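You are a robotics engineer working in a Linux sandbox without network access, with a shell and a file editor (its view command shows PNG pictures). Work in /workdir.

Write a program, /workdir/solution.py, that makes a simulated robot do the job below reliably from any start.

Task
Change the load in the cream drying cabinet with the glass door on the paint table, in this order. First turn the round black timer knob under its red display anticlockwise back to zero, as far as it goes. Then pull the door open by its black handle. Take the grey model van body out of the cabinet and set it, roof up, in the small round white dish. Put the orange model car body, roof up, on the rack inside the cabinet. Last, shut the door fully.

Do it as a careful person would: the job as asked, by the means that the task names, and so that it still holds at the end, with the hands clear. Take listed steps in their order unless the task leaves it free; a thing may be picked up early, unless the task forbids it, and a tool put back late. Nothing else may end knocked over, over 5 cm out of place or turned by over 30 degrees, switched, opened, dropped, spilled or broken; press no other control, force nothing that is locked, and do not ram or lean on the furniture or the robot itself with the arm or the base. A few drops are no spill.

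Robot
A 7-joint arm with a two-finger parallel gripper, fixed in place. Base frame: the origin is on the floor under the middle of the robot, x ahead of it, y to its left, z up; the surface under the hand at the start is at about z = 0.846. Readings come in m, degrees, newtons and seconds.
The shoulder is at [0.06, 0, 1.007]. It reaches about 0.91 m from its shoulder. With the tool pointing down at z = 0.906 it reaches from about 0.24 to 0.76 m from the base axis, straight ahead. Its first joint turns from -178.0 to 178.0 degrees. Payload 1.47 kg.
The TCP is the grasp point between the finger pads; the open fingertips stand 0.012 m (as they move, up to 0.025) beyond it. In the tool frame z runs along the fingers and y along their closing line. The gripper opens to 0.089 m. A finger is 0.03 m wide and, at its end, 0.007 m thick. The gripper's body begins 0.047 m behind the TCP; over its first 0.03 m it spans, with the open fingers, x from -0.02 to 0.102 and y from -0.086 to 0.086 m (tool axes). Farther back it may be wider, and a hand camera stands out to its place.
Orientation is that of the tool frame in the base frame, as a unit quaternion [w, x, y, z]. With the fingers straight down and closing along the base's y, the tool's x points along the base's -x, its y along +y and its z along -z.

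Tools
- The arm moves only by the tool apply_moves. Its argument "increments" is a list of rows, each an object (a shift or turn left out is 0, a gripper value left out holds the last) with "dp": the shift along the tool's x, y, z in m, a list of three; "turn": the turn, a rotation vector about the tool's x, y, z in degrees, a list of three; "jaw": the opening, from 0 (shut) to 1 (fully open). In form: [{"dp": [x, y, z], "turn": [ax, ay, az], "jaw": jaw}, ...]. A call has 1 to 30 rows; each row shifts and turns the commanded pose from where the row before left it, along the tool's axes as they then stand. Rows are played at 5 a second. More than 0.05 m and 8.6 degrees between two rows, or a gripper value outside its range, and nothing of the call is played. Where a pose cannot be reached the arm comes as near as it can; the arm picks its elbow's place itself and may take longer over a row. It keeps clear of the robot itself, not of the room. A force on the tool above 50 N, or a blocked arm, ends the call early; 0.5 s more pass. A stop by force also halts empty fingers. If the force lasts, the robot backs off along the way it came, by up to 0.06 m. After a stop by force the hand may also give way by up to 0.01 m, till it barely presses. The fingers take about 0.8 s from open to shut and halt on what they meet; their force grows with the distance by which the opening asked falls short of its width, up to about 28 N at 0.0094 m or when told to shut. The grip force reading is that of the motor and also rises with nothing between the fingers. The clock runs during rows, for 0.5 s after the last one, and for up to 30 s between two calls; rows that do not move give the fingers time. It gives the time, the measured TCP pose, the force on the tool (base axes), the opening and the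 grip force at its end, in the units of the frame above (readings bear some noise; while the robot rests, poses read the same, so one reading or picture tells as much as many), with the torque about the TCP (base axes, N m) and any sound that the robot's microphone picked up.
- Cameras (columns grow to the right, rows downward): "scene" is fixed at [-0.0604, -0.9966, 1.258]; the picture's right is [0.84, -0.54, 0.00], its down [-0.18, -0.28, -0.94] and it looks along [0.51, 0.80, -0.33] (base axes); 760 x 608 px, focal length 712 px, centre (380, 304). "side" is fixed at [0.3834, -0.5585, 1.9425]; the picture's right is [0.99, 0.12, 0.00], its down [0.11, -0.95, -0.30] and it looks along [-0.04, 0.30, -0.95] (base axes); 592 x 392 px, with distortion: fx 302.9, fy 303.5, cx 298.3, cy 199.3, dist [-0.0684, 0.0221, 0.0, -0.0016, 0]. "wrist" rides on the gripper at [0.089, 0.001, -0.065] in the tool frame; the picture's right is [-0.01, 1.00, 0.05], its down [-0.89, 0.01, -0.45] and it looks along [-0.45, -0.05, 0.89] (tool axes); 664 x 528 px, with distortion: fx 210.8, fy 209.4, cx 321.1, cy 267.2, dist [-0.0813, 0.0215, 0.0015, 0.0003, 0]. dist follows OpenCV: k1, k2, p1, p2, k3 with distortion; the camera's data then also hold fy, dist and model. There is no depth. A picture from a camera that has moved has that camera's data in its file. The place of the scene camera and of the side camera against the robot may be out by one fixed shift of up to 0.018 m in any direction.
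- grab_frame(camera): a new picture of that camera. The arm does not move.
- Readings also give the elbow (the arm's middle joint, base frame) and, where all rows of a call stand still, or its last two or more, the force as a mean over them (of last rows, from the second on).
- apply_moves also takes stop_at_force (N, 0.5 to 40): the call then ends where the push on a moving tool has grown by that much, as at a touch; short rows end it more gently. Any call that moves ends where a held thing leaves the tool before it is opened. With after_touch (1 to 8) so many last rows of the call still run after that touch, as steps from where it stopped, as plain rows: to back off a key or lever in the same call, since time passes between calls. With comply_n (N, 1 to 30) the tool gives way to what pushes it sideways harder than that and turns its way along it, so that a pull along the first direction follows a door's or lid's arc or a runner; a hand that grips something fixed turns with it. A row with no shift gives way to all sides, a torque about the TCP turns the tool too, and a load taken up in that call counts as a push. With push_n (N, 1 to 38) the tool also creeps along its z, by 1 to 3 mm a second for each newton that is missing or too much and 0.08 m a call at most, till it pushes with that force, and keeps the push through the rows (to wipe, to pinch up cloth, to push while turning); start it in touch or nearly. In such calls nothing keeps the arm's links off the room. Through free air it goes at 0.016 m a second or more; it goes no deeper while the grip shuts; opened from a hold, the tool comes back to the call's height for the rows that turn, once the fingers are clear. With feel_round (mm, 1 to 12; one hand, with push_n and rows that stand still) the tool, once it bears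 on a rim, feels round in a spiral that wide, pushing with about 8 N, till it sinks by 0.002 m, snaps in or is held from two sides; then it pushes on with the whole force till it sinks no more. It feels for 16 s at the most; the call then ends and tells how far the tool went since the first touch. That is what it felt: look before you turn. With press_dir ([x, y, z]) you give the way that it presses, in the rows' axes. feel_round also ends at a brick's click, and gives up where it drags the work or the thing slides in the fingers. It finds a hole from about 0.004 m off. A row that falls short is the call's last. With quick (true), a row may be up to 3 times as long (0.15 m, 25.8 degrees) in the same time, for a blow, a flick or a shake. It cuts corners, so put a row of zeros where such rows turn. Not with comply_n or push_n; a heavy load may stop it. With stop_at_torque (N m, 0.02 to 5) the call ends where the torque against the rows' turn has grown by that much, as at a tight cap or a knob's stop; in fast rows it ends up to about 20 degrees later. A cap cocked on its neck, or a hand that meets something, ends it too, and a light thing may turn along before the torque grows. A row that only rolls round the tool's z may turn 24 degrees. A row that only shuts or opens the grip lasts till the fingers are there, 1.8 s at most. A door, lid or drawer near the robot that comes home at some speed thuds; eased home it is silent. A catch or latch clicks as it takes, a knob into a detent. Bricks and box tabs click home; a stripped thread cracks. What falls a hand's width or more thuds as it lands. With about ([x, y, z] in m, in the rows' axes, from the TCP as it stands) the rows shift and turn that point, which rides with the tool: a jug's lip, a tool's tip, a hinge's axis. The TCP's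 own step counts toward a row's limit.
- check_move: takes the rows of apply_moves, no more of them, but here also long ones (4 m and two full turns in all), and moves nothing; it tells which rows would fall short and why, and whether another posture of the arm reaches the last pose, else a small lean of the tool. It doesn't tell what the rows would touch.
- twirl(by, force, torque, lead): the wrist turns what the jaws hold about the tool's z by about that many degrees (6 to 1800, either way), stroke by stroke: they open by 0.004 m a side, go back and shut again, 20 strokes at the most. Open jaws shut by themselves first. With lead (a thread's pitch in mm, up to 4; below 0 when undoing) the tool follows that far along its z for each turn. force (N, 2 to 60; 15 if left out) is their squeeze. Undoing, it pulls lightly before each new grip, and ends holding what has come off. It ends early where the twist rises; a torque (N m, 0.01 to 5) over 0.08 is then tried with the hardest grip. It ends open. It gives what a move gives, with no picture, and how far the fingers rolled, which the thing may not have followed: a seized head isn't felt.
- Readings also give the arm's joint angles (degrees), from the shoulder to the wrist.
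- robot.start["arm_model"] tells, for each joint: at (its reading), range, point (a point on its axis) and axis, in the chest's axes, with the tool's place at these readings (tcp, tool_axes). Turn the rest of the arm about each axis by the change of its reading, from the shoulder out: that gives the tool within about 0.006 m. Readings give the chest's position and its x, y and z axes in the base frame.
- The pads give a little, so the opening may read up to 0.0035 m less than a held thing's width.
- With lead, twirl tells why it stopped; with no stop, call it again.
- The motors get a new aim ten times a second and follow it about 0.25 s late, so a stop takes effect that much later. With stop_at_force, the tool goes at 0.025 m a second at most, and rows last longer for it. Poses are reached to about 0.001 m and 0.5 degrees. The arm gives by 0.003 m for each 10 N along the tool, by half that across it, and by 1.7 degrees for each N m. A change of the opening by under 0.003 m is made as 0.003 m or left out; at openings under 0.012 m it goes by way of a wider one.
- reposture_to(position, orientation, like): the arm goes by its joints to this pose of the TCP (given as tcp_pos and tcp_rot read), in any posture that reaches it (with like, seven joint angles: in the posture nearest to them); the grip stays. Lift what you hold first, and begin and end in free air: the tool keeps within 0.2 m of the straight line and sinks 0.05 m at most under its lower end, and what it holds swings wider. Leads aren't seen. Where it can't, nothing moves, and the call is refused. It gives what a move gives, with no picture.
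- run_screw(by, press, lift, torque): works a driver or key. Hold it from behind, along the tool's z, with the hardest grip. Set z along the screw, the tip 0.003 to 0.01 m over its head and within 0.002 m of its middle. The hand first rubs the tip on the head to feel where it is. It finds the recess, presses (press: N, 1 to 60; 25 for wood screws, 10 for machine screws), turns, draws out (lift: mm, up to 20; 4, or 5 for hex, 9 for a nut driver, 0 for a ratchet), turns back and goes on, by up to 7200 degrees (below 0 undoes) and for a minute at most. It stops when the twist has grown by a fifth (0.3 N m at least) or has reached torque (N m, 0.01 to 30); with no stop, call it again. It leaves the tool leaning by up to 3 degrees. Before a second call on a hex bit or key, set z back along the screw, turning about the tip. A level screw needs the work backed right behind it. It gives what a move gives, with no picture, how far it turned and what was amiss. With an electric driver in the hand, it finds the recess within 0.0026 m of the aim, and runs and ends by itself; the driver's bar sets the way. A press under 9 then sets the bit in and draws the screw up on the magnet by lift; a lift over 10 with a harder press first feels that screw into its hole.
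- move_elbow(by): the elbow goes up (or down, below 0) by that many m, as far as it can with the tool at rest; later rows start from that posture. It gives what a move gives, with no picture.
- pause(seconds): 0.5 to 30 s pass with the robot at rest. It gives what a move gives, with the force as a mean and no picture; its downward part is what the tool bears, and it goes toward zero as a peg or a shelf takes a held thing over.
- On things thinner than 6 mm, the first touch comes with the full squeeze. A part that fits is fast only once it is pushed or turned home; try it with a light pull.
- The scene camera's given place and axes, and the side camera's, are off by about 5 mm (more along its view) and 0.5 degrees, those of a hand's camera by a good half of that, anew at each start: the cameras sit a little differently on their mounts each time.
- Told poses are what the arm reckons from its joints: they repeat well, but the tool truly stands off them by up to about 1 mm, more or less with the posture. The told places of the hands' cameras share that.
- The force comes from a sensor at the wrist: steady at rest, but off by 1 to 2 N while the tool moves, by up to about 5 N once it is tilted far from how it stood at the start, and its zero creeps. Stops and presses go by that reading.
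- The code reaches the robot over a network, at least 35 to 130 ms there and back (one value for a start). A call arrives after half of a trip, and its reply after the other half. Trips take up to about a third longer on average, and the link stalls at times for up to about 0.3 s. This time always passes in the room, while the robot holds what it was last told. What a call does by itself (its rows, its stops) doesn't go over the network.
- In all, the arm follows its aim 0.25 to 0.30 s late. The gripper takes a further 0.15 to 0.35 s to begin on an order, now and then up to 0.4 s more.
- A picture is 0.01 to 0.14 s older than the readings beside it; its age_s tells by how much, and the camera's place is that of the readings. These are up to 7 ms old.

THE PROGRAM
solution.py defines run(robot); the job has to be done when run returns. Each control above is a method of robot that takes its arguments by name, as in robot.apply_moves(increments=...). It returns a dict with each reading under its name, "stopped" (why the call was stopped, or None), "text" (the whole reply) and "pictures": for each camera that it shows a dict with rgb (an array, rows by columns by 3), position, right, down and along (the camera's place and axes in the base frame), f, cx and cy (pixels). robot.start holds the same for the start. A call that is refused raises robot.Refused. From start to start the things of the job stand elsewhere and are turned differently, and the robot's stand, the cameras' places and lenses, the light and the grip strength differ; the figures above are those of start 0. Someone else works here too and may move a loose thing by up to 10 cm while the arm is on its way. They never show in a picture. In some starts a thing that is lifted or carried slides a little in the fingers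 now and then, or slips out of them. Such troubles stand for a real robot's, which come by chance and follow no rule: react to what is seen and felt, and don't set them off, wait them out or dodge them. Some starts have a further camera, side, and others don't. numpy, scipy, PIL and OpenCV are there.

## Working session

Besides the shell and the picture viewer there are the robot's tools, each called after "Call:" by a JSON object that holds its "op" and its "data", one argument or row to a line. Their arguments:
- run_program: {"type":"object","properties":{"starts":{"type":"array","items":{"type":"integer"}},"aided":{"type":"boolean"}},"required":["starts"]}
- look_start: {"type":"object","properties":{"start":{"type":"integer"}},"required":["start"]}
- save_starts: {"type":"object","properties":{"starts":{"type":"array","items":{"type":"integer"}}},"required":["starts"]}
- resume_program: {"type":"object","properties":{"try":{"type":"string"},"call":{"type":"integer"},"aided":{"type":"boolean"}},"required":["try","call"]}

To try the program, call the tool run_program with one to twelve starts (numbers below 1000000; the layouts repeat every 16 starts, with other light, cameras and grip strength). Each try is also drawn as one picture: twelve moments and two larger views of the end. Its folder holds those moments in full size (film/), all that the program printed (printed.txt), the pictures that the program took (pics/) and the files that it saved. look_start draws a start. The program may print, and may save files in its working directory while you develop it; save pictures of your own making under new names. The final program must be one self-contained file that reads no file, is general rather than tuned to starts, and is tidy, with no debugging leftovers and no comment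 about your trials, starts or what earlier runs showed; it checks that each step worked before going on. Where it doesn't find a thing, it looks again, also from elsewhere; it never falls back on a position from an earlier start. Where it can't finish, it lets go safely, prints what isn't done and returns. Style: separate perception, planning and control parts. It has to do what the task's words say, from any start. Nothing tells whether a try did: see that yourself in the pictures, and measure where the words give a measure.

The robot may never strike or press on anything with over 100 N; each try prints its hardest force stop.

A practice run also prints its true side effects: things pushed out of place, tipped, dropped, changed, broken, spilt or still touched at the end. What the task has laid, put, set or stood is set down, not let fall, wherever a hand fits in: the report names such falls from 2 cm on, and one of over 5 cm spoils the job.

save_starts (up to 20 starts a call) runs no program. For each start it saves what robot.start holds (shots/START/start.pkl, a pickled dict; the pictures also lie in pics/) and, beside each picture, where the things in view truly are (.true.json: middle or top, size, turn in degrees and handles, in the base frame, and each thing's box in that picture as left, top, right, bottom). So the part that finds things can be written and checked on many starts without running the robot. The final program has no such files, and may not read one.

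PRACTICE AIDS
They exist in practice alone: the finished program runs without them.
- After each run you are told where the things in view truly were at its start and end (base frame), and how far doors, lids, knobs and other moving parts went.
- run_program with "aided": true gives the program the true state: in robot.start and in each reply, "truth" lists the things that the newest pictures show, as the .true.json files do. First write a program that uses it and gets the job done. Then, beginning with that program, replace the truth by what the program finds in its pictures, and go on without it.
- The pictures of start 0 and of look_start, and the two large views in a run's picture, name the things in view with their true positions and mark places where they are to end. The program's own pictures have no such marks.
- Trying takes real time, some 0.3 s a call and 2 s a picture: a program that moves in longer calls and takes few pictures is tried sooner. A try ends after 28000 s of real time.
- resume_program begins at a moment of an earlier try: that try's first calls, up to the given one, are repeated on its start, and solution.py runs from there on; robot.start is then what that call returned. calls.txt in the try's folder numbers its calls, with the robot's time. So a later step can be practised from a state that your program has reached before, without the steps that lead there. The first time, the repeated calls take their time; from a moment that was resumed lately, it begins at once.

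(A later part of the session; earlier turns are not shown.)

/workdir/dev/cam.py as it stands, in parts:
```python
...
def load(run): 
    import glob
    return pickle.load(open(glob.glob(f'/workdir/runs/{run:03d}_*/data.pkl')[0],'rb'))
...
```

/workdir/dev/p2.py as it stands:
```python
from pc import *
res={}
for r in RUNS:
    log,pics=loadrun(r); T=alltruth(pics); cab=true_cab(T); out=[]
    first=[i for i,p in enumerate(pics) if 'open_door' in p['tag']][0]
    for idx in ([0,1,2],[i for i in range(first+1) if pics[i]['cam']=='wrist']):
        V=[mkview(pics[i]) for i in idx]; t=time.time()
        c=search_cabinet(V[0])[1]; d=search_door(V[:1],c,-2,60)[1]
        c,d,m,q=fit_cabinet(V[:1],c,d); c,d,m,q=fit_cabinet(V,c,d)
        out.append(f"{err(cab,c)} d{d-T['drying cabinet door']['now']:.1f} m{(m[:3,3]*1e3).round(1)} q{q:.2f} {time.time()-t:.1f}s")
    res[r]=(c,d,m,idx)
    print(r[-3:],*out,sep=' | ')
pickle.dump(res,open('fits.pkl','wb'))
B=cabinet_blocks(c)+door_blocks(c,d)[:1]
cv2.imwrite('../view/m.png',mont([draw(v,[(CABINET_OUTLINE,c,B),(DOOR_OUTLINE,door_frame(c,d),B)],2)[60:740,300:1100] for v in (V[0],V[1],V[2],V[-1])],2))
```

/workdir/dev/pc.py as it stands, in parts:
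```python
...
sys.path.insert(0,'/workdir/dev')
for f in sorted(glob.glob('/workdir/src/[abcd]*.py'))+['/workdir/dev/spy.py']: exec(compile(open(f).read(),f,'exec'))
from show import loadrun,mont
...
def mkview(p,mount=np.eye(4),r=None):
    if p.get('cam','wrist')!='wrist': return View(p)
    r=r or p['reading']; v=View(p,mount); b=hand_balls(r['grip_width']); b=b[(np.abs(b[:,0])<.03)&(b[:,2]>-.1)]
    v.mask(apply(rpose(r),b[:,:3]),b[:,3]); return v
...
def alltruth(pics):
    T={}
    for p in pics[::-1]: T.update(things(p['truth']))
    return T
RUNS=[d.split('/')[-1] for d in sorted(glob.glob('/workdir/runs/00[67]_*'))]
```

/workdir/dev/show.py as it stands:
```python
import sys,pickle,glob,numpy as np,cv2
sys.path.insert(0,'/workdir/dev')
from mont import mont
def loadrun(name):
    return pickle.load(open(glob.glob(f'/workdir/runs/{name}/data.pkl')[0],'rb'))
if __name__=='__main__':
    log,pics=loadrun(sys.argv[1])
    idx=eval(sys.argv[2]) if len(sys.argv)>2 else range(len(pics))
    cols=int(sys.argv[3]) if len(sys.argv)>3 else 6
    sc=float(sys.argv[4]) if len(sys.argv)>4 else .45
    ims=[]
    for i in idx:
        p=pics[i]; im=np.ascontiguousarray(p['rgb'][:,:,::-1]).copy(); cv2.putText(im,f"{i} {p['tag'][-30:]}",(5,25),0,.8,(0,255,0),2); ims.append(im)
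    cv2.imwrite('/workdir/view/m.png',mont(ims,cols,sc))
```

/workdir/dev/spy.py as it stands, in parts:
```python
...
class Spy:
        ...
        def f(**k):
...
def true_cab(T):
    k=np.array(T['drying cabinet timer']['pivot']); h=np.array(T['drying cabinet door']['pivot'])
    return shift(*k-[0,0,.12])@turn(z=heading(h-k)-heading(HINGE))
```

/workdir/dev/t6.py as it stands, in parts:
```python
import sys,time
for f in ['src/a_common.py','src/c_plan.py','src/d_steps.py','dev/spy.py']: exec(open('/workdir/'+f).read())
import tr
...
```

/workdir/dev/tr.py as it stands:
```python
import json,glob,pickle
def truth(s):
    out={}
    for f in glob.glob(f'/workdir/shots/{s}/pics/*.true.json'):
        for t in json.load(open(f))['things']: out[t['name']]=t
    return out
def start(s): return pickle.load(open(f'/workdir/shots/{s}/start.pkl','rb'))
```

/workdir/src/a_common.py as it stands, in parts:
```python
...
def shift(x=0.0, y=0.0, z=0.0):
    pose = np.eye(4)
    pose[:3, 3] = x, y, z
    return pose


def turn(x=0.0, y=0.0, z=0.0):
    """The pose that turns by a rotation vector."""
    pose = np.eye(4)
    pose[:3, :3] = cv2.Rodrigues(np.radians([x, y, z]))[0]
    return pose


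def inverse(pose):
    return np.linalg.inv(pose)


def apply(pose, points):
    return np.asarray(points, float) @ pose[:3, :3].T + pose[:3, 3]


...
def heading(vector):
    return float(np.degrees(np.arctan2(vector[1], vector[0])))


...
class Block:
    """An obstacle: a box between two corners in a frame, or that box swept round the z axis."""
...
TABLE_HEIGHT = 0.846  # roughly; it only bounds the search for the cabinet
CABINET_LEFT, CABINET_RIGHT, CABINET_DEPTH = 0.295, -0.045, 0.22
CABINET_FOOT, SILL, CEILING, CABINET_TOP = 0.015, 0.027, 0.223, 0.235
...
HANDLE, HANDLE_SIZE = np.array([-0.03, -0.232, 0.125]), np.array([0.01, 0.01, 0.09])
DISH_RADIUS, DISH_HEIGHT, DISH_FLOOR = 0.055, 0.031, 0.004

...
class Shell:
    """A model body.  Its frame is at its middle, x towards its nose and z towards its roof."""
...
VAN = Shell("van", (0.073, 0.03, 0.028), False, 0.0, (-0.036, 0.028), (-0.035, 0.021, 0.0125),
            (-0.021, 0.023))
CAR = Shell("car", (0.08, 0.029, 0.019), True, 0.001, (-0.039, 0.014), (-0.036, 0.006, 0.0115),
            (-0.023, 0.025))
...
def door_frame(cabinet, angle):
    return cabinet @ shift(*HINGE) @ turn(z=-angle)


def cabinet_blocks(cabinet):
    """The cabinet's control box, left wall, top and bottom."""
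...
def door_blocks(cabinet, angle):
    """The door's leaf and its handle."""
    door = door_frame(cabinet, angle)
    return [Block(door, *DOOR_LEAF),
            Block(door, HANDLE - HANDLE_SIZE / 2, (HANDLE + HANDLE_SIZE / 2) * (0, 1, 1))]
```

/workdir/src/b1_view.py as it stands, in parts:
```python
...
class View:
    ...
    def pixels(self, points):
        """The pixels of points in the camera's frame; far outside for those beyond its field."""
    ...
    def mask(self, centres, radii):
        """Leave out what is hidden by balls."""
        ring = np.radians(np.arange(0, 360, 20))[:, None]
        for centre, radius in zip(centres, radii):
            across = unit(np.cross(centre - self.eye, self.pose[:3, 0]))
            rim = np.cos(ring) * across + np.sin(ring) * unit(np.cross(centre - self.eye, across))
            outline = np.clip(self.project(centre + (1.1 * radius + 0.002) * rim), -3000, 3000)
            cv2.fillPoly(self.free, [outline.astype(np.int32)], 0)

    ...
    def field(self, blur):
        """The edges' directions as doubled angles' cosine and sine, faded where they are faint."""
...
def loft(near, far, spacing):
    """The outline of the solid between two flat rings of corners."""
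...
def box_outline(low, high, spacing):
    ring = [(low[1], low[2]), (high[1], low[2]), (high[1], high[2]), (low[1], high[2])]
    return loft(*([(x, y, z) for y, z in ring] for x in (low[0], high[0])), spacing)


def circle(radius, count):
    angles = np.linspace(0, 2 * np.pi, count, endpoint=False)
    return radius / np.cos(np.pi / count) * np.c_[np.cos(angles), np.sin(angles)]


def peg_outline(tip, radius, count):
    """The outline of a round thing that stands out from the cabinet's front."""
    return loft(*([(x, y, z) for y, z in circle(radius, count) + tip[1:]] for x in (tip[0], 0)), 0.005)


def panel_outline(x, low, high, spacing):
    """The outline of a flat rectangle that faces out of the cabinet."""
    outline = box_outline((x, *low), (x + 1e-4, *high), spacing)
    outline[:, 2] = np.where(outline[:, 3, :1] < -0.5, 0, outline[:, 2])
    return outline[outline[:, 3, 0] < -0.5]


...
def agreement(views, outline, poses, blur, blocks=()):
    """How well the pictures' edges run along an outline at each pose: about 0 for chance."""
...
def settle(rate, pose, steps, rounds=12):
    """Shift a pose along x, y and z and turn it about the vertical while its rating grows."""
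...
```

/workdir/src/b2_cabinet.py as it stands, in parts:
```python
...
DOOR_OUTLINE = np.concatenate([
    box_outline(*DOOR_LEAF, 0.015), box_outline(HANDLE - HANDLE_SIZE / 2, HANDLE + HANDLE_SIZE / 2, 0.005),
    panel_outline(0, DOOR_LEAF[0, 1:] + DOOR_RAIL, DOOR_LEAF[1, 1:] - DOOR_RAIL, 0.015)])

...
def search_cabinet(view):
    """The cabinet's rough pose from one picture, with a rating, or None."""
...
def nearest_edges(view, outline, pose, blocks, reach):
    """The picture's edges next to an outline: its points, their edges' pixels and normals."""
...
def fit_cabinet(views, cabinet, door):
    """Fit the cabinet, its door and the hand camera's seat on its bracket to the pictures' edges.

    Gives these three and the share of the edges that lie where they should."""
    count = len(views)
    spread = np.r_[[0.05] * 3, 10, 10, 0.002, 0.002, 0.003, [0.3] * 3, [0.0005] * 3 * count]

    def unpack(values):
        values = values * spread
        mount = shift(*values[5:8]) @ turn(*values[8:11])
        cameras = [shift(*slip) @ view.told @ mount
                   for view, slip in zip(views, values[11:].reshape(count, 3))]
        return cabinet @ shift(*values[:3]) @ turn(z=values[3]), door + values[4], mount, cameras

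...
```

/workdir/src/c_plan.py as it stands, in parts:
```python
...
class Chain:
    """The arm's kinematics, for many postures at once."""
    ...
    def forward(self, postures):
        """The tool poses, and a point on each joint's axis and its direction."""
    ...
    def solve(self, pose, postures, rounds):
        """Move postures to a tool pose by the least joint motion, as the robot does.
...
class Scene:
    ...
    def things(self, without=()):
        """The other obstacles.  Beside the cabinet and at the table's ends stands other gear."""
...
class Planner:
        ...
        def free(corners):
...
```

View /workdir/view/m.png

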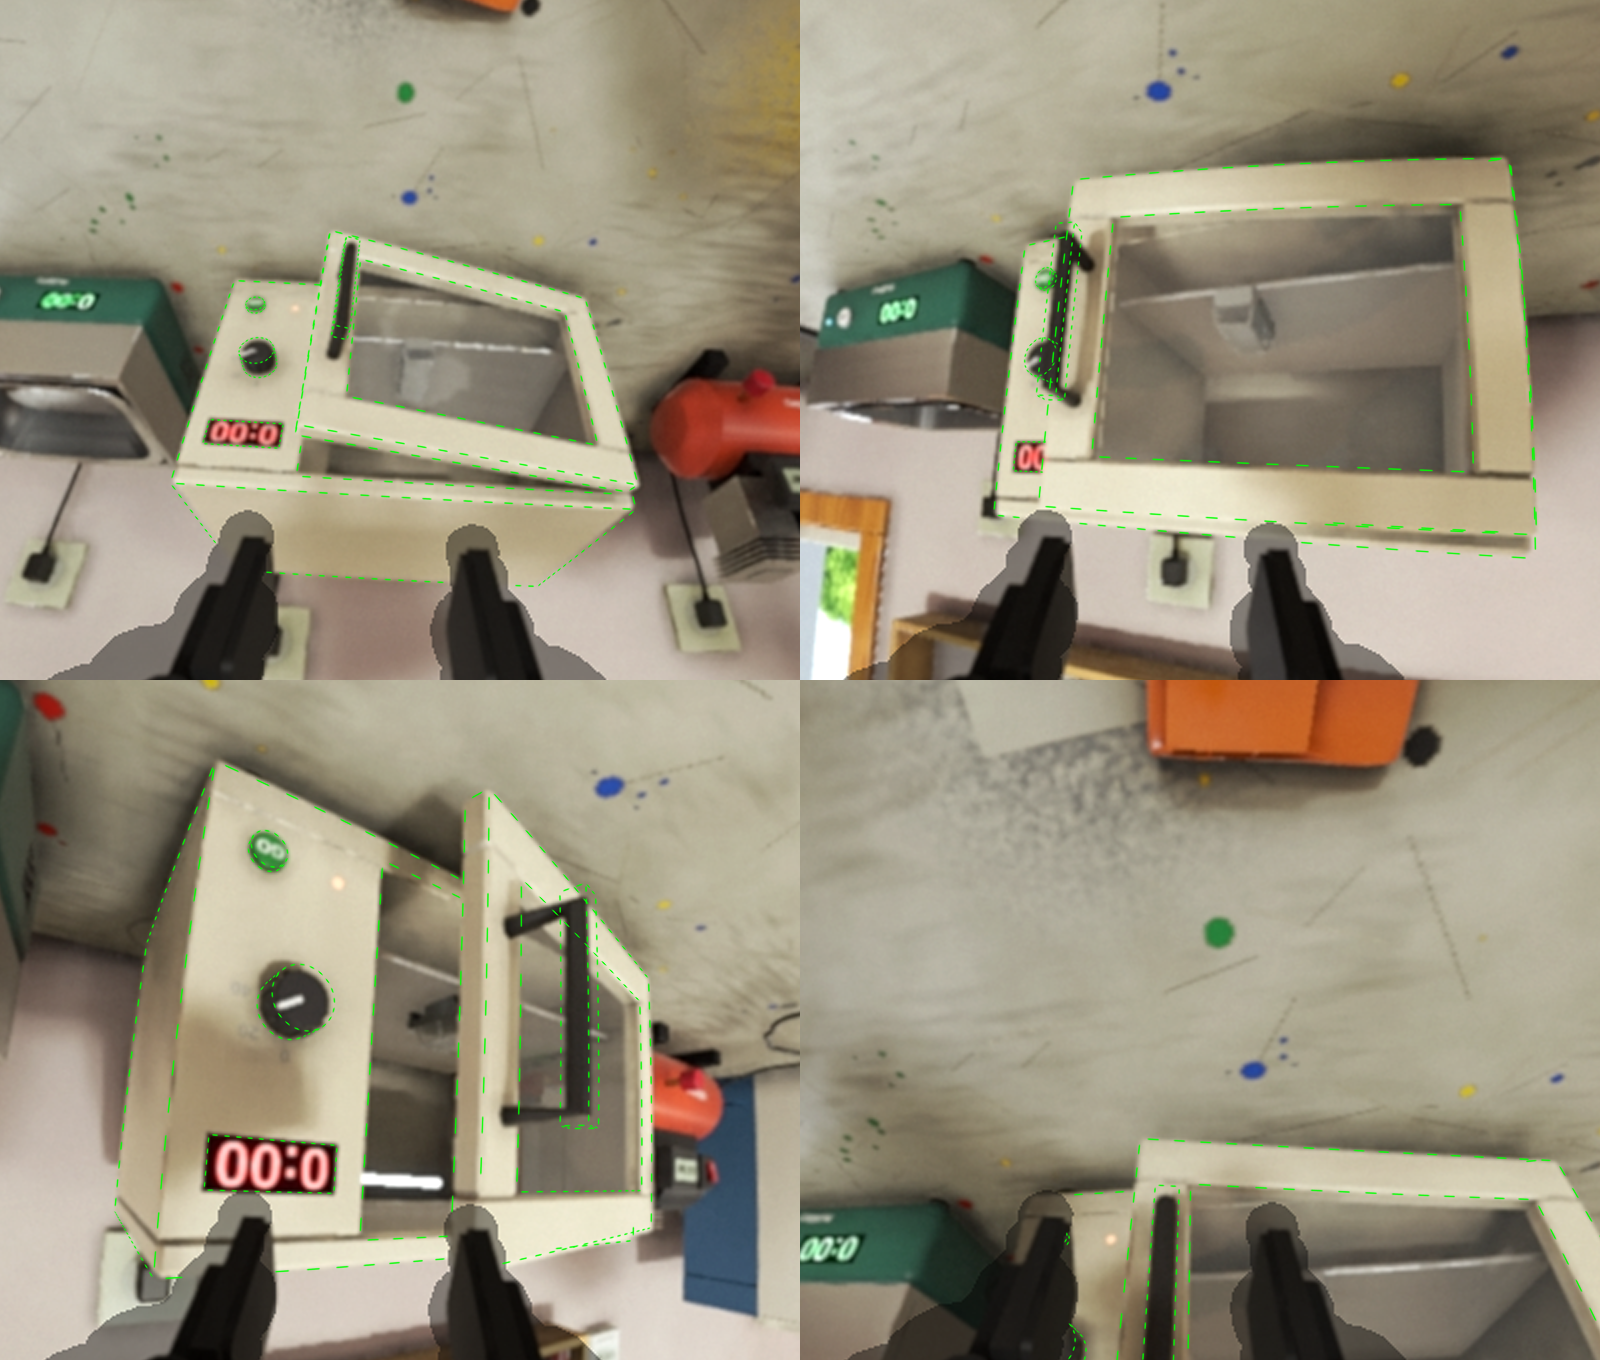

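```bash
cd /workdir && cat > dev/p3.py <<'EOF'
from pc import *
import gc
P=dict(f=0,r=-45,ft=15,dp=220,l=295,tp=235,oR=45,sill=27,oL=283,ceil=223,dx=-1,dy=0,dz=190,dw=58,dh=22,kx=-18,ky=0,kz=120,kr=14,bx=-4,by=-17,bz=50,br=8.5,
 l0=0,l1=-248,l2=27,l3=12,l4=-4,l5=223,w0=-220,w1=55,w2=-32,w3=195,hx=-30,hy=-232,hz=125,hr=4,hl=82)
K=list(P); x=np.array([P[k] for k in K],float)
def model(x):
    p=type('p',(),dict(zip(K,x/1e3)))
    C=np.concatenate([box_outline((p.f,p.r,p.ft),(p.dp,p.l,p.tp),.015),panel_outline(p.f,(p.oR,p.sill),(p.oL,p.ceil),.015),panel_outline(p.dx,(p.dy-p.dw/2,p.dz-p.dh/2),(p.dy+p.dw/2,p.dz+p.dh/2),.005),peg_outline(np.array([p.kx,p.ky,p.kz]),p.kr,20),peg_outline(np.array([p.bx,p.by,p.bz]),p.br,12)])
    D=np.concatenate([box_outline((p.l0,p.l1,p.l2),(p.l3,p.l4,p.l5),.015),panel_outline(p.l0,(p.w0,p.w1),(p.w2,p.w3),.015),loft(*([(a+p.hx,b+p.hy,p.hz+s*p.hl/2) for a,b in circle(p.hr,12)] for s in(-1,1)),.006)])
    return C,D
data=[]
for r in RUNS:
    log,pics=loadrun(r); T=alltruth(pics); cab=true_cab(T); V=[]; d=T['drying cabinet door']['now']
    for p in pics[:16]:
        d=things(p['truth']).get('drying cabinet door',{'now':d})['now']
        if p['cam']=='wrist' and 'dish' not in p['tag'] and 'pick' not in p['tag']:
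            v=mkview(p); v.rgb8=p['rgb']; v.rgb=None; v.free8=v.free.astype(np.uint8); v.free=None; v.door=d; V.append(v)
    data.append([r,cab,V,np.zeros(10+3*len(V))]); del pics; gc.collect()
for it,reach in enumerate((8,8,6,5,4,4,3,3,3,2,2,2)):
    Ms=[model(x)]+[model(x+np.eye(len(x))[k]*1e-3) for k in range(len(x))]
    H=np.eye(len(x))/4; g=np.zeros(len(x)); back=[]; allr=[]
    for D in data:
        r,cab,V,z=D; sp=np.r_[[.0003]*3,.15,.003,.003,.004,[.4]*3,[.0004]*3*len(V)]
        def un(z):
            z=z*sp; m=shift(*z[4:7])@turn(*z[7:10]); return cab@shift(*z[:3])@turn(z=z[3]),[shift(*s)@v.told@m for v,s in zip(V,z[10:].reshape(-1,3))]
        body,cams=un(z); E=[]
        for v,v.pose in zip(V,cams):
            v.rgb=v.rgb8.astype(np.float32); v.free=v.free8.astype(np.float32); B=cabinet_blocks(body)+door_blocks(body,v.door)[:1]
            for k,pose in enumerate((body,door_frame(body,v.door))):
                pts,px,n=nearest_edges(v,Ms[0][k],pose,B,reach); idx=np.linalg.norm(pts[:,None]-Ms[0][k][None,:,0],axis=2).argmin(1); E.append((idx,px,n))
            v.rgb=v.free=None
        def res(z,M):
            body,cams=un(z); o=[]
            for i,(v,c) in enumerate(zip(V,cams)):
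                c=inverse(c)
                for k,pose in enumerate((body,door_frame(body,v.door))):
                    idx,px,n=E[2*i+k]; o.append(((v.pixels(apply(c@pose,M[k][idx,0]))-px)*n).sum(1))
            return np.concatenate(o)
        r0=res(z,Ms[0]); sc=reach/4; w=.7/sc/np.sqrt(1+(r0/sc)**2); allr.append(r0)
        A=np.array([(res(z+e*1e-3,Ms[0])-r0)/1e-3 for e in np.eye(len(z))]).T*w[:,None]
        Bm=np.array([(res(z,M)-r0)/1e-3 if it>2 and all(len(a)==len(b) for a,b in zip(M,Ms[0])) else 0*r0 for M in Ms[1:]]).T*w[:,None]
        N=np.linalg.inv(A.T@A+np.eye(len(z))); ga=A.T@(r0*w)+z; AB=A.T@Bm
        H+=Bm.T@Bm-AB.T@N@AB; g+=Bm.T@(r0*w)-AB.T@N@ga; back.append((N,ga,AB))
    dx=-np.linalg.solve(H,g); x=x+dx
    for D,(N,ga,AB) in zip(data,back): D[3]=D[3]-N@(ga+AB@dx)
    print(it,round(np.mean(np.abs(np.concatenate(allr))<.7),3),end='; ')
print(); print({k:round(float(a),1) for k,a in zip(K,x)})
out={}
for r,cab,V,z in data:
    print(r[-3:],(z[:4]*[.3,.3,.3,.15]).round(1),(z[4:10]*[3,3,4,.4,.4,.4]).round(1),(z[10:].std()*.4).round(2))
    out[r]=(cab@shift(*z[:3]*.0003)@turn(z=z[3]*.15),shift(*z[4:7]*[.003,.003,.004])@turn(*z[7:10]*.4))
pickle.dump(out,open('mounts.pkl','wb'))
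EOF
cd dev; OMP_NUM_THREADS=1 python3 p3.py
```

```text
0 0.209; 1 0.308; 2 0.387; 3 0.428; 4 0.597; 5 0.686; 6 0.733; 7 0.752; 8 0.759; 9 0.781; 10 0.791; 11 0.799; 
{'f': 1.6, 'r': -45.0, 'ft': 12.0, 'dp': 224.5, 'l': 293.8, 'tp': 232.5, 'oR': 45.0, 'sill': 28.1, 'oL': 282.9, 'ceil': 222.7, 'dx': 0.6, 'dy': 0.0, 'dz': 189.8, 'dw': 59.3, 'dh': 23.6, 'kx': -14.5, 'ky': -0.2, 'kz': 119.9, 'kr': 13.4, 'bx': -0.9, 'by': -17.0, 'bz': 49.5, 'br': 9.1, 'l0': 1.9, 'l1': -247.9, 'l2': 24.8, 'l3': 12.4, 'l4': -1.8, 'l5': 224.9, 'w0': -219.9, 'w1': 53.6, 'w2': -30.7, 'w3': 196.5, 'hx': -28.9, 'hy': -231.8, 'hz': 124.9, 'hr': 4.5, 'hl': 82.3}
rt0 [ 0.   0.6 -0.6  0. ] [ 1.2 -0.  -1.5 -0.1 -0.  -0.2] 0.35
t15 [-0.7 -0.   0.  -0.3] [-0.1 -2.7  0.4 -0.1  0.1  0.1] 0.35
rt2 [-0.6  0.4 -0.5 -0.1] [-1.5 -3.8  1.6 -0.3 -0.3  0.3] 0.32
rt5 [-0.8 -1.   0.  -0.1] [-0.7 -1.6 -0.6 -0.1  0.   0. ] 0.24
100 [-0.4 -0.3  0.5 -0. ] [ 1.  -1.5  3.9 -0.   0.2  0.5] 0.29
102 [-0.9  0.3 -0.2  0. ] [-1.4 -0.5  1.1  0.1 -0.2  0. ] 0.31
103 [-1.   0.1 -0.3 -0.2] [-0.5 -2.6 -0.3 -0.2 -0.  -0. ] 0.26
104 [-0.3  0.4  0.2 -0.1] [ 0.1 -3.  -0.4  0.1 -0.1 -0.2] 0.23
105 [-0.8 -0.4  0.4 -0.2] [ 2.2 -0.4 -4.9  0.1 -0.1  0.1] 0.32
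108 [-1.   0.8  0.3  0.1] [ 0.2 -3.4 -1.4 -0.3 -0.3  0.2] 0.37
109 [-0.5  0.2  0.1 -0.1] [-1.5 -3.   6.6  0.3  0.2 -0.2] 0.23
110 [-1.3  0.1 -0.2 -0.1] [ 0.8 -1.7  0.8 -0.2  0.1  0.1] 0.31
t97 [-0.3 -0.2  0.4  0. ] [ 0.  -4.3  6.5  0.2 -0.  -0. ] 0.24
t99 [-0.7  0.2 -0.2 -0. ] [-0.6 -2.9 -2.3  0.  -0.3  0.1] 0.2
```

```bash
cd /workdir && python3 - <<'EOF'
s=open('src/a_common.py').read()
old=s[s.index('CABINET_LEFT, CABINET_RIGHT, CAB'):s.index('DISH_RADIUS, DISH_HEIGHT')]
s=s.replace(old,'''CABINET_LEFT, CABINET_RIGHT, CABINET_DEPTH = 0.2945, -0.045, 0.221
CABINET_FOOT, SILL, CEILING, CABINET_TOP = 0.012, 0.028, 0.2225, 0.2325
OPENING_LEFT, OPENING_RIGHT = 0.283, 0.045
DISPLAY, DISPLAY_SIZE = np.array([-0.001, 0.0, 0.19]), np.array([0.0593, 0.0236])
KNOB, KNOB_RADIUS = np.array([-0.0165, 0.0, 0.12]), 0.0135
BUTTON, BUTTON_RADIUS = np.array([-0.003, -0.017, 0.0497]), 0.009
RACK_TOP, RACK_FRONT, RACK_BACK, RACK_MIDDLE = 0.074, 0.009, 0.207, 0.165
HINGE = (-0.016, 0.295)
DOOR_LEAF, DOOR_RAIL = np.array([(0.001, -0.248, 0.025), (0.012, -0.002, 0.225)]), 0.0285
HANDLE, HANDLE_RADIUS, HANDLE_LENGTH = np.array([-0.0296, -0.232, 0.125]), 0.0045, 0.082
''')
s=s.replace('''    door = door_frame(cabinet, angle)
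    return [Block(door, *DOOR_LEAF),
            Block(door, HANDLE - HANDLE_SIZE / 2, (HANDLE + HANDLE_SIZE / 2) * (0, 1, 1))]''','''    door = door_frame(cabinet, angle)
    half = np.array([HANDLE_RADIUS, HANDLE_RADIUS, HANDLE_LENGTH / 2])
    return [Block(door, *DOOR_LEAF), Block(door, HANDLE - half, (HANDLE + half) * (0, 1, 1))]''')
open('src/a_common.py','w').write(s)
s=open('src/b2_cabinet.py').read()
s=s.replace("box_outline(*DOOR_LEAF, 0.015), box_outline(HANDLE - HANDLE_SIZE / 2, HANDLE + HANDLE_SIZE / 2, 0.005),","""box_outline(*DOOR_LEAF, 0.015),
    loft(*(HANDLE + ring(HANDLE_RADIUS, end * HANDLE_LENGTH / 2, 12) for end in (-1, 1)), 0.006),""").replace("0.002, 0.002, 0.003, [0.3] * 3, [0.0005]","0.002, 0.003, 0.004, [0.3] * 3, [0.0004]")
open('src/b2_cabinet.py','w').write(s)
s=open('src/b1_view.py').read()
old=s[s.index('def circle'):s.index('def panel_outline')]
s=s.replace(old,'''def ring(radius, z, count):
    """The corners of a level polygon round a circle."""
    angles, radius = np.linspace(0, 2 * np.pi, count, endpoint=False), radius / np.cos(np.pi / count)
    return np.c_[radius * np.cos(angles), radius * np.sin(angles), np.full(count, z)]


def peg_outline(tip, radius, count):
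    """The outline of a round thing that stands out from the cabinet's front."""
    return loft(*(tip + np.roll(ring(radius, x, count), 1, axis=1) for x in (0, -tip[0])), 0.005)


''').replace("ring = [(low","corners = [(low").replace("for y, z in ring]","for y, z in corners]").replace("ring = np.radians","angles = np.radians").replace("np.cos(ring) * across + np.sin(ring)","np.cos(angles) * across + np.sin(angles)")
open('src/b1_view.py','w').write(s)
s=open('dev/spy.py').read()
s=s.replace("heading(h-k)-heading(HINGE))","heading(h-k)-heading((-.015,.295)))@shift(.001)")
open('dev/spy.py','w').write(s)
s=open('dev/p2.py').read()
s=s.replace("c=search_cabinet(V[0])[1];","f=search_cabinet(V[0]); c=f[1] if f[0]>.55 else cab@shift(.005,.005); out+=[] if f[0]>.55 else ['LOW %.2f'%f[0]];").replace("m{(m[:3,3]*1e3).round(1)}","m{((m-MT[r][1])[:3,3]*1e3).round(1)}").replace("res={}","res={}; MT=pickle.load(open('mounts.pkl','rb'))").replace(" {time.time()-t:.1f}s","")
s=s[:s.index('B=cabinet_blocks')]
open('dev/p2.py','w').write(s)
EOF
cd dev; OMP_NUM_THREADS=1 python3 p2.py; cd ..; python3 dev/show.py 007_start97 "[0]" 1 1
```

```text
rt0 | [ 0.2  1.2 -1.3 -0.1] d-0.0 m[ 0.9 -0.2  0.1] q0.78 | [ 0.7  0.9 -0.7 -0.1] d-0.1 m[0.1 0.6 0.1] q0.73
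t15 | [-0.8 -0.1  0.1 -0.2] d-0.2 m[-0.8 -0.  -0.7] q0.61 | [-1.3 -0.6  0.8 -0.3] d-0.2 m[-0.7  0.6 -1.1] q0.61
rt2 | [-0.7  0.2 -0.1 -0.1] d-0.1 m[-0.3  0.6 -1.2] q0.69 | [-0.9  0.7 -0.5 -0.1] d-0.1 m[ 0.7 -0.1 -0.9] q0.67
rt5 | [-0.7 -1.3  0.3 -0.2] d-0.0 m[ 0.5  0.6 -0.9] q0.65 | [-0.8 -1.3  0.2 -0.1] d-0.0 m[ 0.2  0.4 -0.8] q0.62
100 | [-0.5 -0.8  0.6 -0.3] d-0.0 m[ 0.3  0.1 -0.4] q0.73 | [-0.1 -0.5  0.4 -0.2] d-0.0 m[ 0.   0.2 -0.2] q0.72
102 | [-0.7 -0.3  0.  -0.1] d-0.1 m[-0.1  0.5 -0.5] q0.74 | [-0.9  0.2 -0.2 -0. ] d-0.0 m[-0.1  0.6 -0.6] q0.68
103 | [-1.4 -0.5  0.3 -0.3] d-0.1 m[-0.2  0.4 -0.8] q0.73 | [-1.4  0.1 -0.2 -0.2] d-0.1 m[-0.1  0.  -0.9] q0.71
104 | [-0.2  0.6  0.4 -0.3] d-0.1 m[ 0.6  0.4 -0.3] q0.76 | [-0.1  0.6  0.3 -0.2] d-0.1 m[ 0.1  0.1 -0.3] q0.72
105 | [-0.3 -1.  -0.  -0.3] d-0.1 m[-0.6 -0.3  0.2] q0.80 | [-1.1 -0.6  0.5 -0.3] d-0.1 m[ 0.1  0.8 -0.9] q0.72
108 | [-1.7  0.3  1.   0.1] d-0.2 m[ 0.   0.7 -1.1] q0.67 | [-1.5  0.6  0.4  0.1] d-0.3 m[-0.2  0.7 -0.8] q0.66
109 | [-1.2 -0.3  0.1 -0.4] d-0.1 m[ 1.1  0.2 -1.1] q0.74 | [-0.5  0.2  0.1 -0.2] d-0.1 m[ 0.2  0.4 -0.5] q0.72
110 | [-1.8 -0.4 -0.4 -0.3] d-0.1 m[ 0.1  0.3 -1.1] q0.72 | [-1.4  0.  -0.1 -0.2] d-0.1 m[ 0.1  0.6 -0.7] q0.71
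t97 | [ 0.7 -0.1  4.6 -5.8] d7.7 m[-3.8  3.6  1.8] q0.34 | [-0.   1.1  4.7 -5. ] d7.9 m[-0.2  3.8 -2.5] q0.32
t99 | [-0.7 -0.3 -0.5  0. ] d-0.2 m[-0.9 -0.2 -0.5] q0.65 | [-0.5  0.  -0.4 -0.1] d-0.1 m[-0.2  0.2 -0.4] q0.66
```

View /workdir/view/m.png

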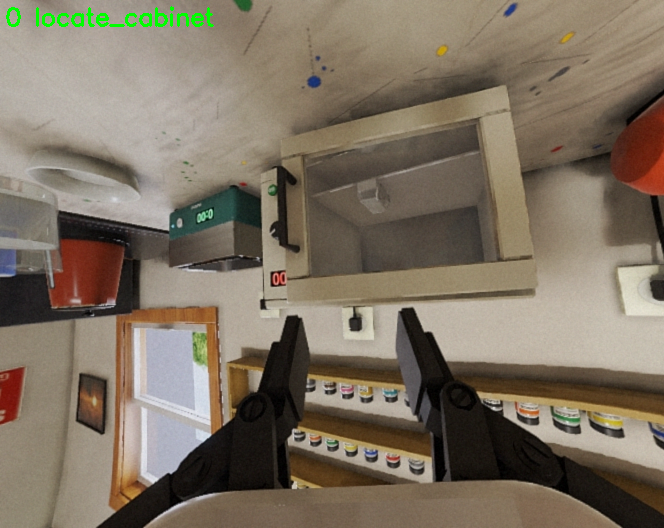

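```bash
cd /workdir
cd dev && python3 - <<'EOF'
from pc import *
import re
for r in ['005_start11']+RUNS:
    st=tr.start(int(r.split('start')[1])%16); ch=Chain(st)
    for f in (f'/workdir/runs/{r}/out.log',f'/workdir/runs/{r}/printed.txt'):
        try: L=open(f).read().splitlines()
        except: continue
        for l in L:
            if 'REFUSED' in l:
                m=re.findall(r'\[([^\]]*)\]',l)
                if len(m)<2: continue
                a,b=(np.radians(np.array(x.split(),float)) for x in m[:2]); T,P,A=ch.forward(np.array([a,b]))
                print(r,np.degrees(b).round(),'tcp',T[0,:3,3].round(2),T[1,:3,3].round(2),'z',T[1,:3,2].round(2),'elbow',P[1,3].round(2),'wrist',P[1,5].round(2))
for r in RUNS[:8]:
    log,pics=loadrun(r); q=np.radians(pics[0]['reading']['joint angles']); T,P,A=Chain(tr.start(int(r.split('start')[1])%16)).forward(q[None]); print('ok',[l[0][:3] for l in log[:4]],np.degrees(q).round(),T[0,:3,3].round(2),P[0,3].round(2),P[0,5].round(2))
EOF
```

```text
007_start102 [-90. -54.  29. 119.  30.  59. 152.] tcp [ 0.33 -0.35  1.21] [ 0.37 -0.25  1.3 ] z [ 0.42 -0.65 -0.63] elbow [0.09 0.21 1.22] wrist [ 0.25 -0.04  1.4 ]
007_start103 [-77. -82.  51. 125.  50.  56. 138.] tcp [0.49 0.02 1.15] [0.52 0.03 1.21] z [ 0.66 -0.56 -0.5 ] elbow [0.04 0.29 1.08] wrist [0.32 0.19 1.26]
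007_start97 [-62. -49.  36. 113.  43.  81. 150.] tcp [ 0.44 -0.17  1.19] [0.47 0.05 1.22] z [ 0.51  0.03 -0.86] elbow [-0.    0.19  1.23] wrist [0.28 0.08 1.4 ]
007_start97 [-77. -77.  37. 118.  57.  89. 105.] tcp [ 0.44 -0.17  1.19] [0.45 0.09 1.21] z [ 0.58 -0.19 -0.79] elbow [0.03 0.28 1.11] wrist [0.26 0.18 1.36]
007_start97 [-62. -58.  33. 120.  54.  75. 144.] tcp [ 0.44 -0.17  1.19] [0.47 0.06 1.24] z [ 0.68  0.05 -0.73] elbow [-0.02  0.21  1.2 ] wrist [0.25 0.09 1.38]
007_start97 [-70. -76.  34. 124.  64.  84. 102.] tcp [ 0.44 -0.17  1.19] [0.45 0.11 1.22] z [ 0.7  -0.02 -0.71] elbow [-0.01  0.27  1.12] wrist [0.23 0.15 1.35]
ok ['app', 'app', 'pau', 'app'] [-89. -28.  30. 106.  41.  85. 116.] [ 0.43 -0.23  1.21] [0.08 0.1  1.29] [ 0.27 -0.17  1.41]
ok ['app', 'app', 'rep', 'pau'] [ 104.  -39.  -33.  112.  -34.   75. -153.] [0.34 0.31 1.22] [ 0.12 -0.14  1.26] [0.24 0.16 1.4 ]
ok ['app', 'app', 'pau', 'rep'] [-77. -32.  17. 114.  18.  68. 162.] [ 0.34 -0.32  1.22] [0.05 0.11 1.28] [ 0.22 -0.17  1.4 ]
ok ['app', 'app', 'pau', 'rep'] [-85. -24.  24. 109.  17.  64. 164.] [ 0.35 -0.37  1.21] [0.07 0.08 1.29] [ 0.24 -0.22  1.39]
ok ['app', 'app', 'pau', 'app'] [  76.  -58.  -36.  112.  -54.   93. -140.] [ 0.46 -0.05  1.22] [ 0.04 -0.23  1.2 ] [ 0.28 -0.08  1.41]
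ok ['app', 'app', 'pau', 'rep'] [-60. -26.   4. 113.   9.  64. 164.] [ 0.33 -0.35  1.21] [0.02 0.07 1.29] [ 0.21 -0.21  1.39]
ok ['app', 'app', 'pau', 'rep'] [-26. -28.   7. 112.  13.  67. 161.] [ 0.48 -0.09  1.22] [-0.02  0.05  1.29] [ 0.3  -0.06  1.4 ]
ok ['app', 'rep', 'pau', 'app'] [  90.  -36.  -17.  117.  -24.   70. -151.] [0.27 0.34 1.21] [ 0.08 -0.13  1.27] [0.18 0.19 1.39]
```

```bash
cd /workdir && cat > src/b3_things.py <<'EOF'
def dish_outline(outer, inner, base, floor, height):
    rim = loft(ring(inner, height, 36), ring(floor, DISH_FLOOR, 36), 0.012)
    rim = rim[rim[:, 3, 2] > 0.99]
    return np.concatenate([loft(ring(base, 0, 36), ring(outer, height, 36), 0.012), rim])


@lru_cache(maxsize=None)
def shell_outline(shell):
    """A body with two wheel arches, and the cabin on it."""
    length, width, height = np.array(shell.size) / 2
    side = [(-length, shell.belt), (-length, -height)]
    for axle in shell.axles:
        side += [(axle + x, z - height) for x, z in ((-0.007, 0), (-0.003, 0.005), (0.003, 0.005), (0.007, 0))]
    side += [(length, -height), (length, shell.belt)]
    body = loft(*([(x, y, z) for x, z in side] for y in (0.0007 - width, width - 0.0007)), 0.005)
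    cabin = loft(*([(rear, -y, z), (front, -y, z), (front, y, z), (rear, y, z)] for rear, front, y, z
                   in ((*shell.cabin, width - 0.0007, shell.belt), (*shell.roof, height - 0.0007))), 0.005)
    cabin = cabin[cabin[:, 0, 2] > shell.belt + 1e-4]
    covered = (body[:, 0, 2] > shell.belt - 1e-4) & (body[:, 0, 0] < shell.cabin[1])
    body[covered, 2:] *= body[covered, 2:, 2:] < 0.9
    return np.concatenate([body, cabin])


EOF
cd dev && cat > p4.py <<'EOF'
from pc import *
import itertools
MT=pickle.load(open('mounts.pkl','rb')); NAMES={'van':'primed van body shell','car':'wagon body shell','dish':'decal dish'}
cases=[]
for r in RUNS:
    log,pics=loadrun(r); cab,m=MT[r]; cab=cab@shift(.0016)
    for tag,g in itertools.groupby(enumerate(pics),key=lambda a:a[1]['tag']):
        g=list(g); T=alltruth([p for i,p in g]); kind='dish' if 'locate_dish' in tag else ('van' if 'van' in tag else 'car') if 'locate_shell' in tag else None
        if kind and NAMES[kind] in T: cases.append(dict(run=r,idx=[i for i,p in g],kind=kind,cab=cab,mount=m,t=T[NAMES[kind]],dish=alltruth(pics)['decal dish'],pics=[{k:v for k,v in p.items() if k!='truth'} for i,p in g]))
pickle.dump(cases,open('cases.pkl','wb')); print(len(cases))
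EOF
python3 p4.py; cat > p5.py <<'EOF'
from pc import *
cases=pickle.load(open('cases.pkl','rb'))
def mk(kind,x):
    x=x/1e3
    if kind=='dish': return dish_outline(*x)
    return shell_outline.__wrapped__(Shell('',tuple(x[:3]),0,x[3],tuple(x[4:6]),tuple(x[6:9]),tuple(x[9:11])))
for kind,sh in (('dish',None),('van',VAN),('car',CAR)):
    x=np.array([55,51,48,45,31.]) if kind=='dish' else np.r_[sh.size,sh.belt,sh.cabin,sh.roof,sh.axles]*1e3
    C=[c for c in cases if c['kind']==kind]; C=C[::2] if len(C)>30 else C; D=[]
    for c in C:
        V=[mkview(p,c['mount']) for p in c['pics']]
        for v in V: v.field(0); v.rgb=None
        t=c['t']; pose=shift(*t['centre'])@turn(z=t['yaw'])@turn(x=t['tilt'])
        if kind=='dish': pose[2,3]=c['cab'][2,3]
        D.append([V,pose,pose])
    for it in range(3):
        o=mk(kind,x)
        for d in D: d[1]=settle(lambda P:agreement(d[0],o,P,0),d[2],(.0003,.0003,.0003,.3*(kind!='dish')),3)[1]
        for k in range(len(x)):
            c=[x+np.eye(len(x))[k]*s for s in np.array([-2,-1,-.5,0,.5,1,2])*(1.5,1,.5)[it]]
            x=c[int(np.argmax([(lambda o:sum(agreement(d[0],o,d[1][None],0)[0] for d in D))(mk(kind,y)) for y in c]))]
    o=mk(kind,x); print(kind,x.round(1),len(o),np.round([agreement(d[0],o,d[1][None],0)[0] for d in D],2))
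EOF
OMP_NUM_THREADS=1 python3 p5.py
```

```text
85
dish [56.  56.  48.8 39.  30.5] 216 [1.27 1.33 1.47 1.68 1.49 1.62 1.59 1.48 1.76 1.6  1.77 1.36 1.38 1.4 ]
van [ 72.5  28.8  27.2  -0.8 -36.   27.  -36.8  20.8  11.2 -23.2  21.8] 206 [0.65 0.75 0.57 0.95 0.58 0.83 0.65 0.99 0.65 0.95 0.63 1.08 0.58 1.01
 0.62 1.09 0.72 0.94 0.54 1.03 0.66 0.6  0.66 1.05 0.6  0.98 0.59 0.98]
car [ 77.2  27.8  18.5  -1.  -38.8  18.5 -35.5   8.5  10.8 -28.5  24. ] 196 [0.74 0.62 0.63 0.91 0.63 0.64 0.97 1.09 0.62 0.93 0.69 1.02 0.68 1.03
 0.62 0.75 0.96 0.84 0.68 0.64 0.93 0.64]
```

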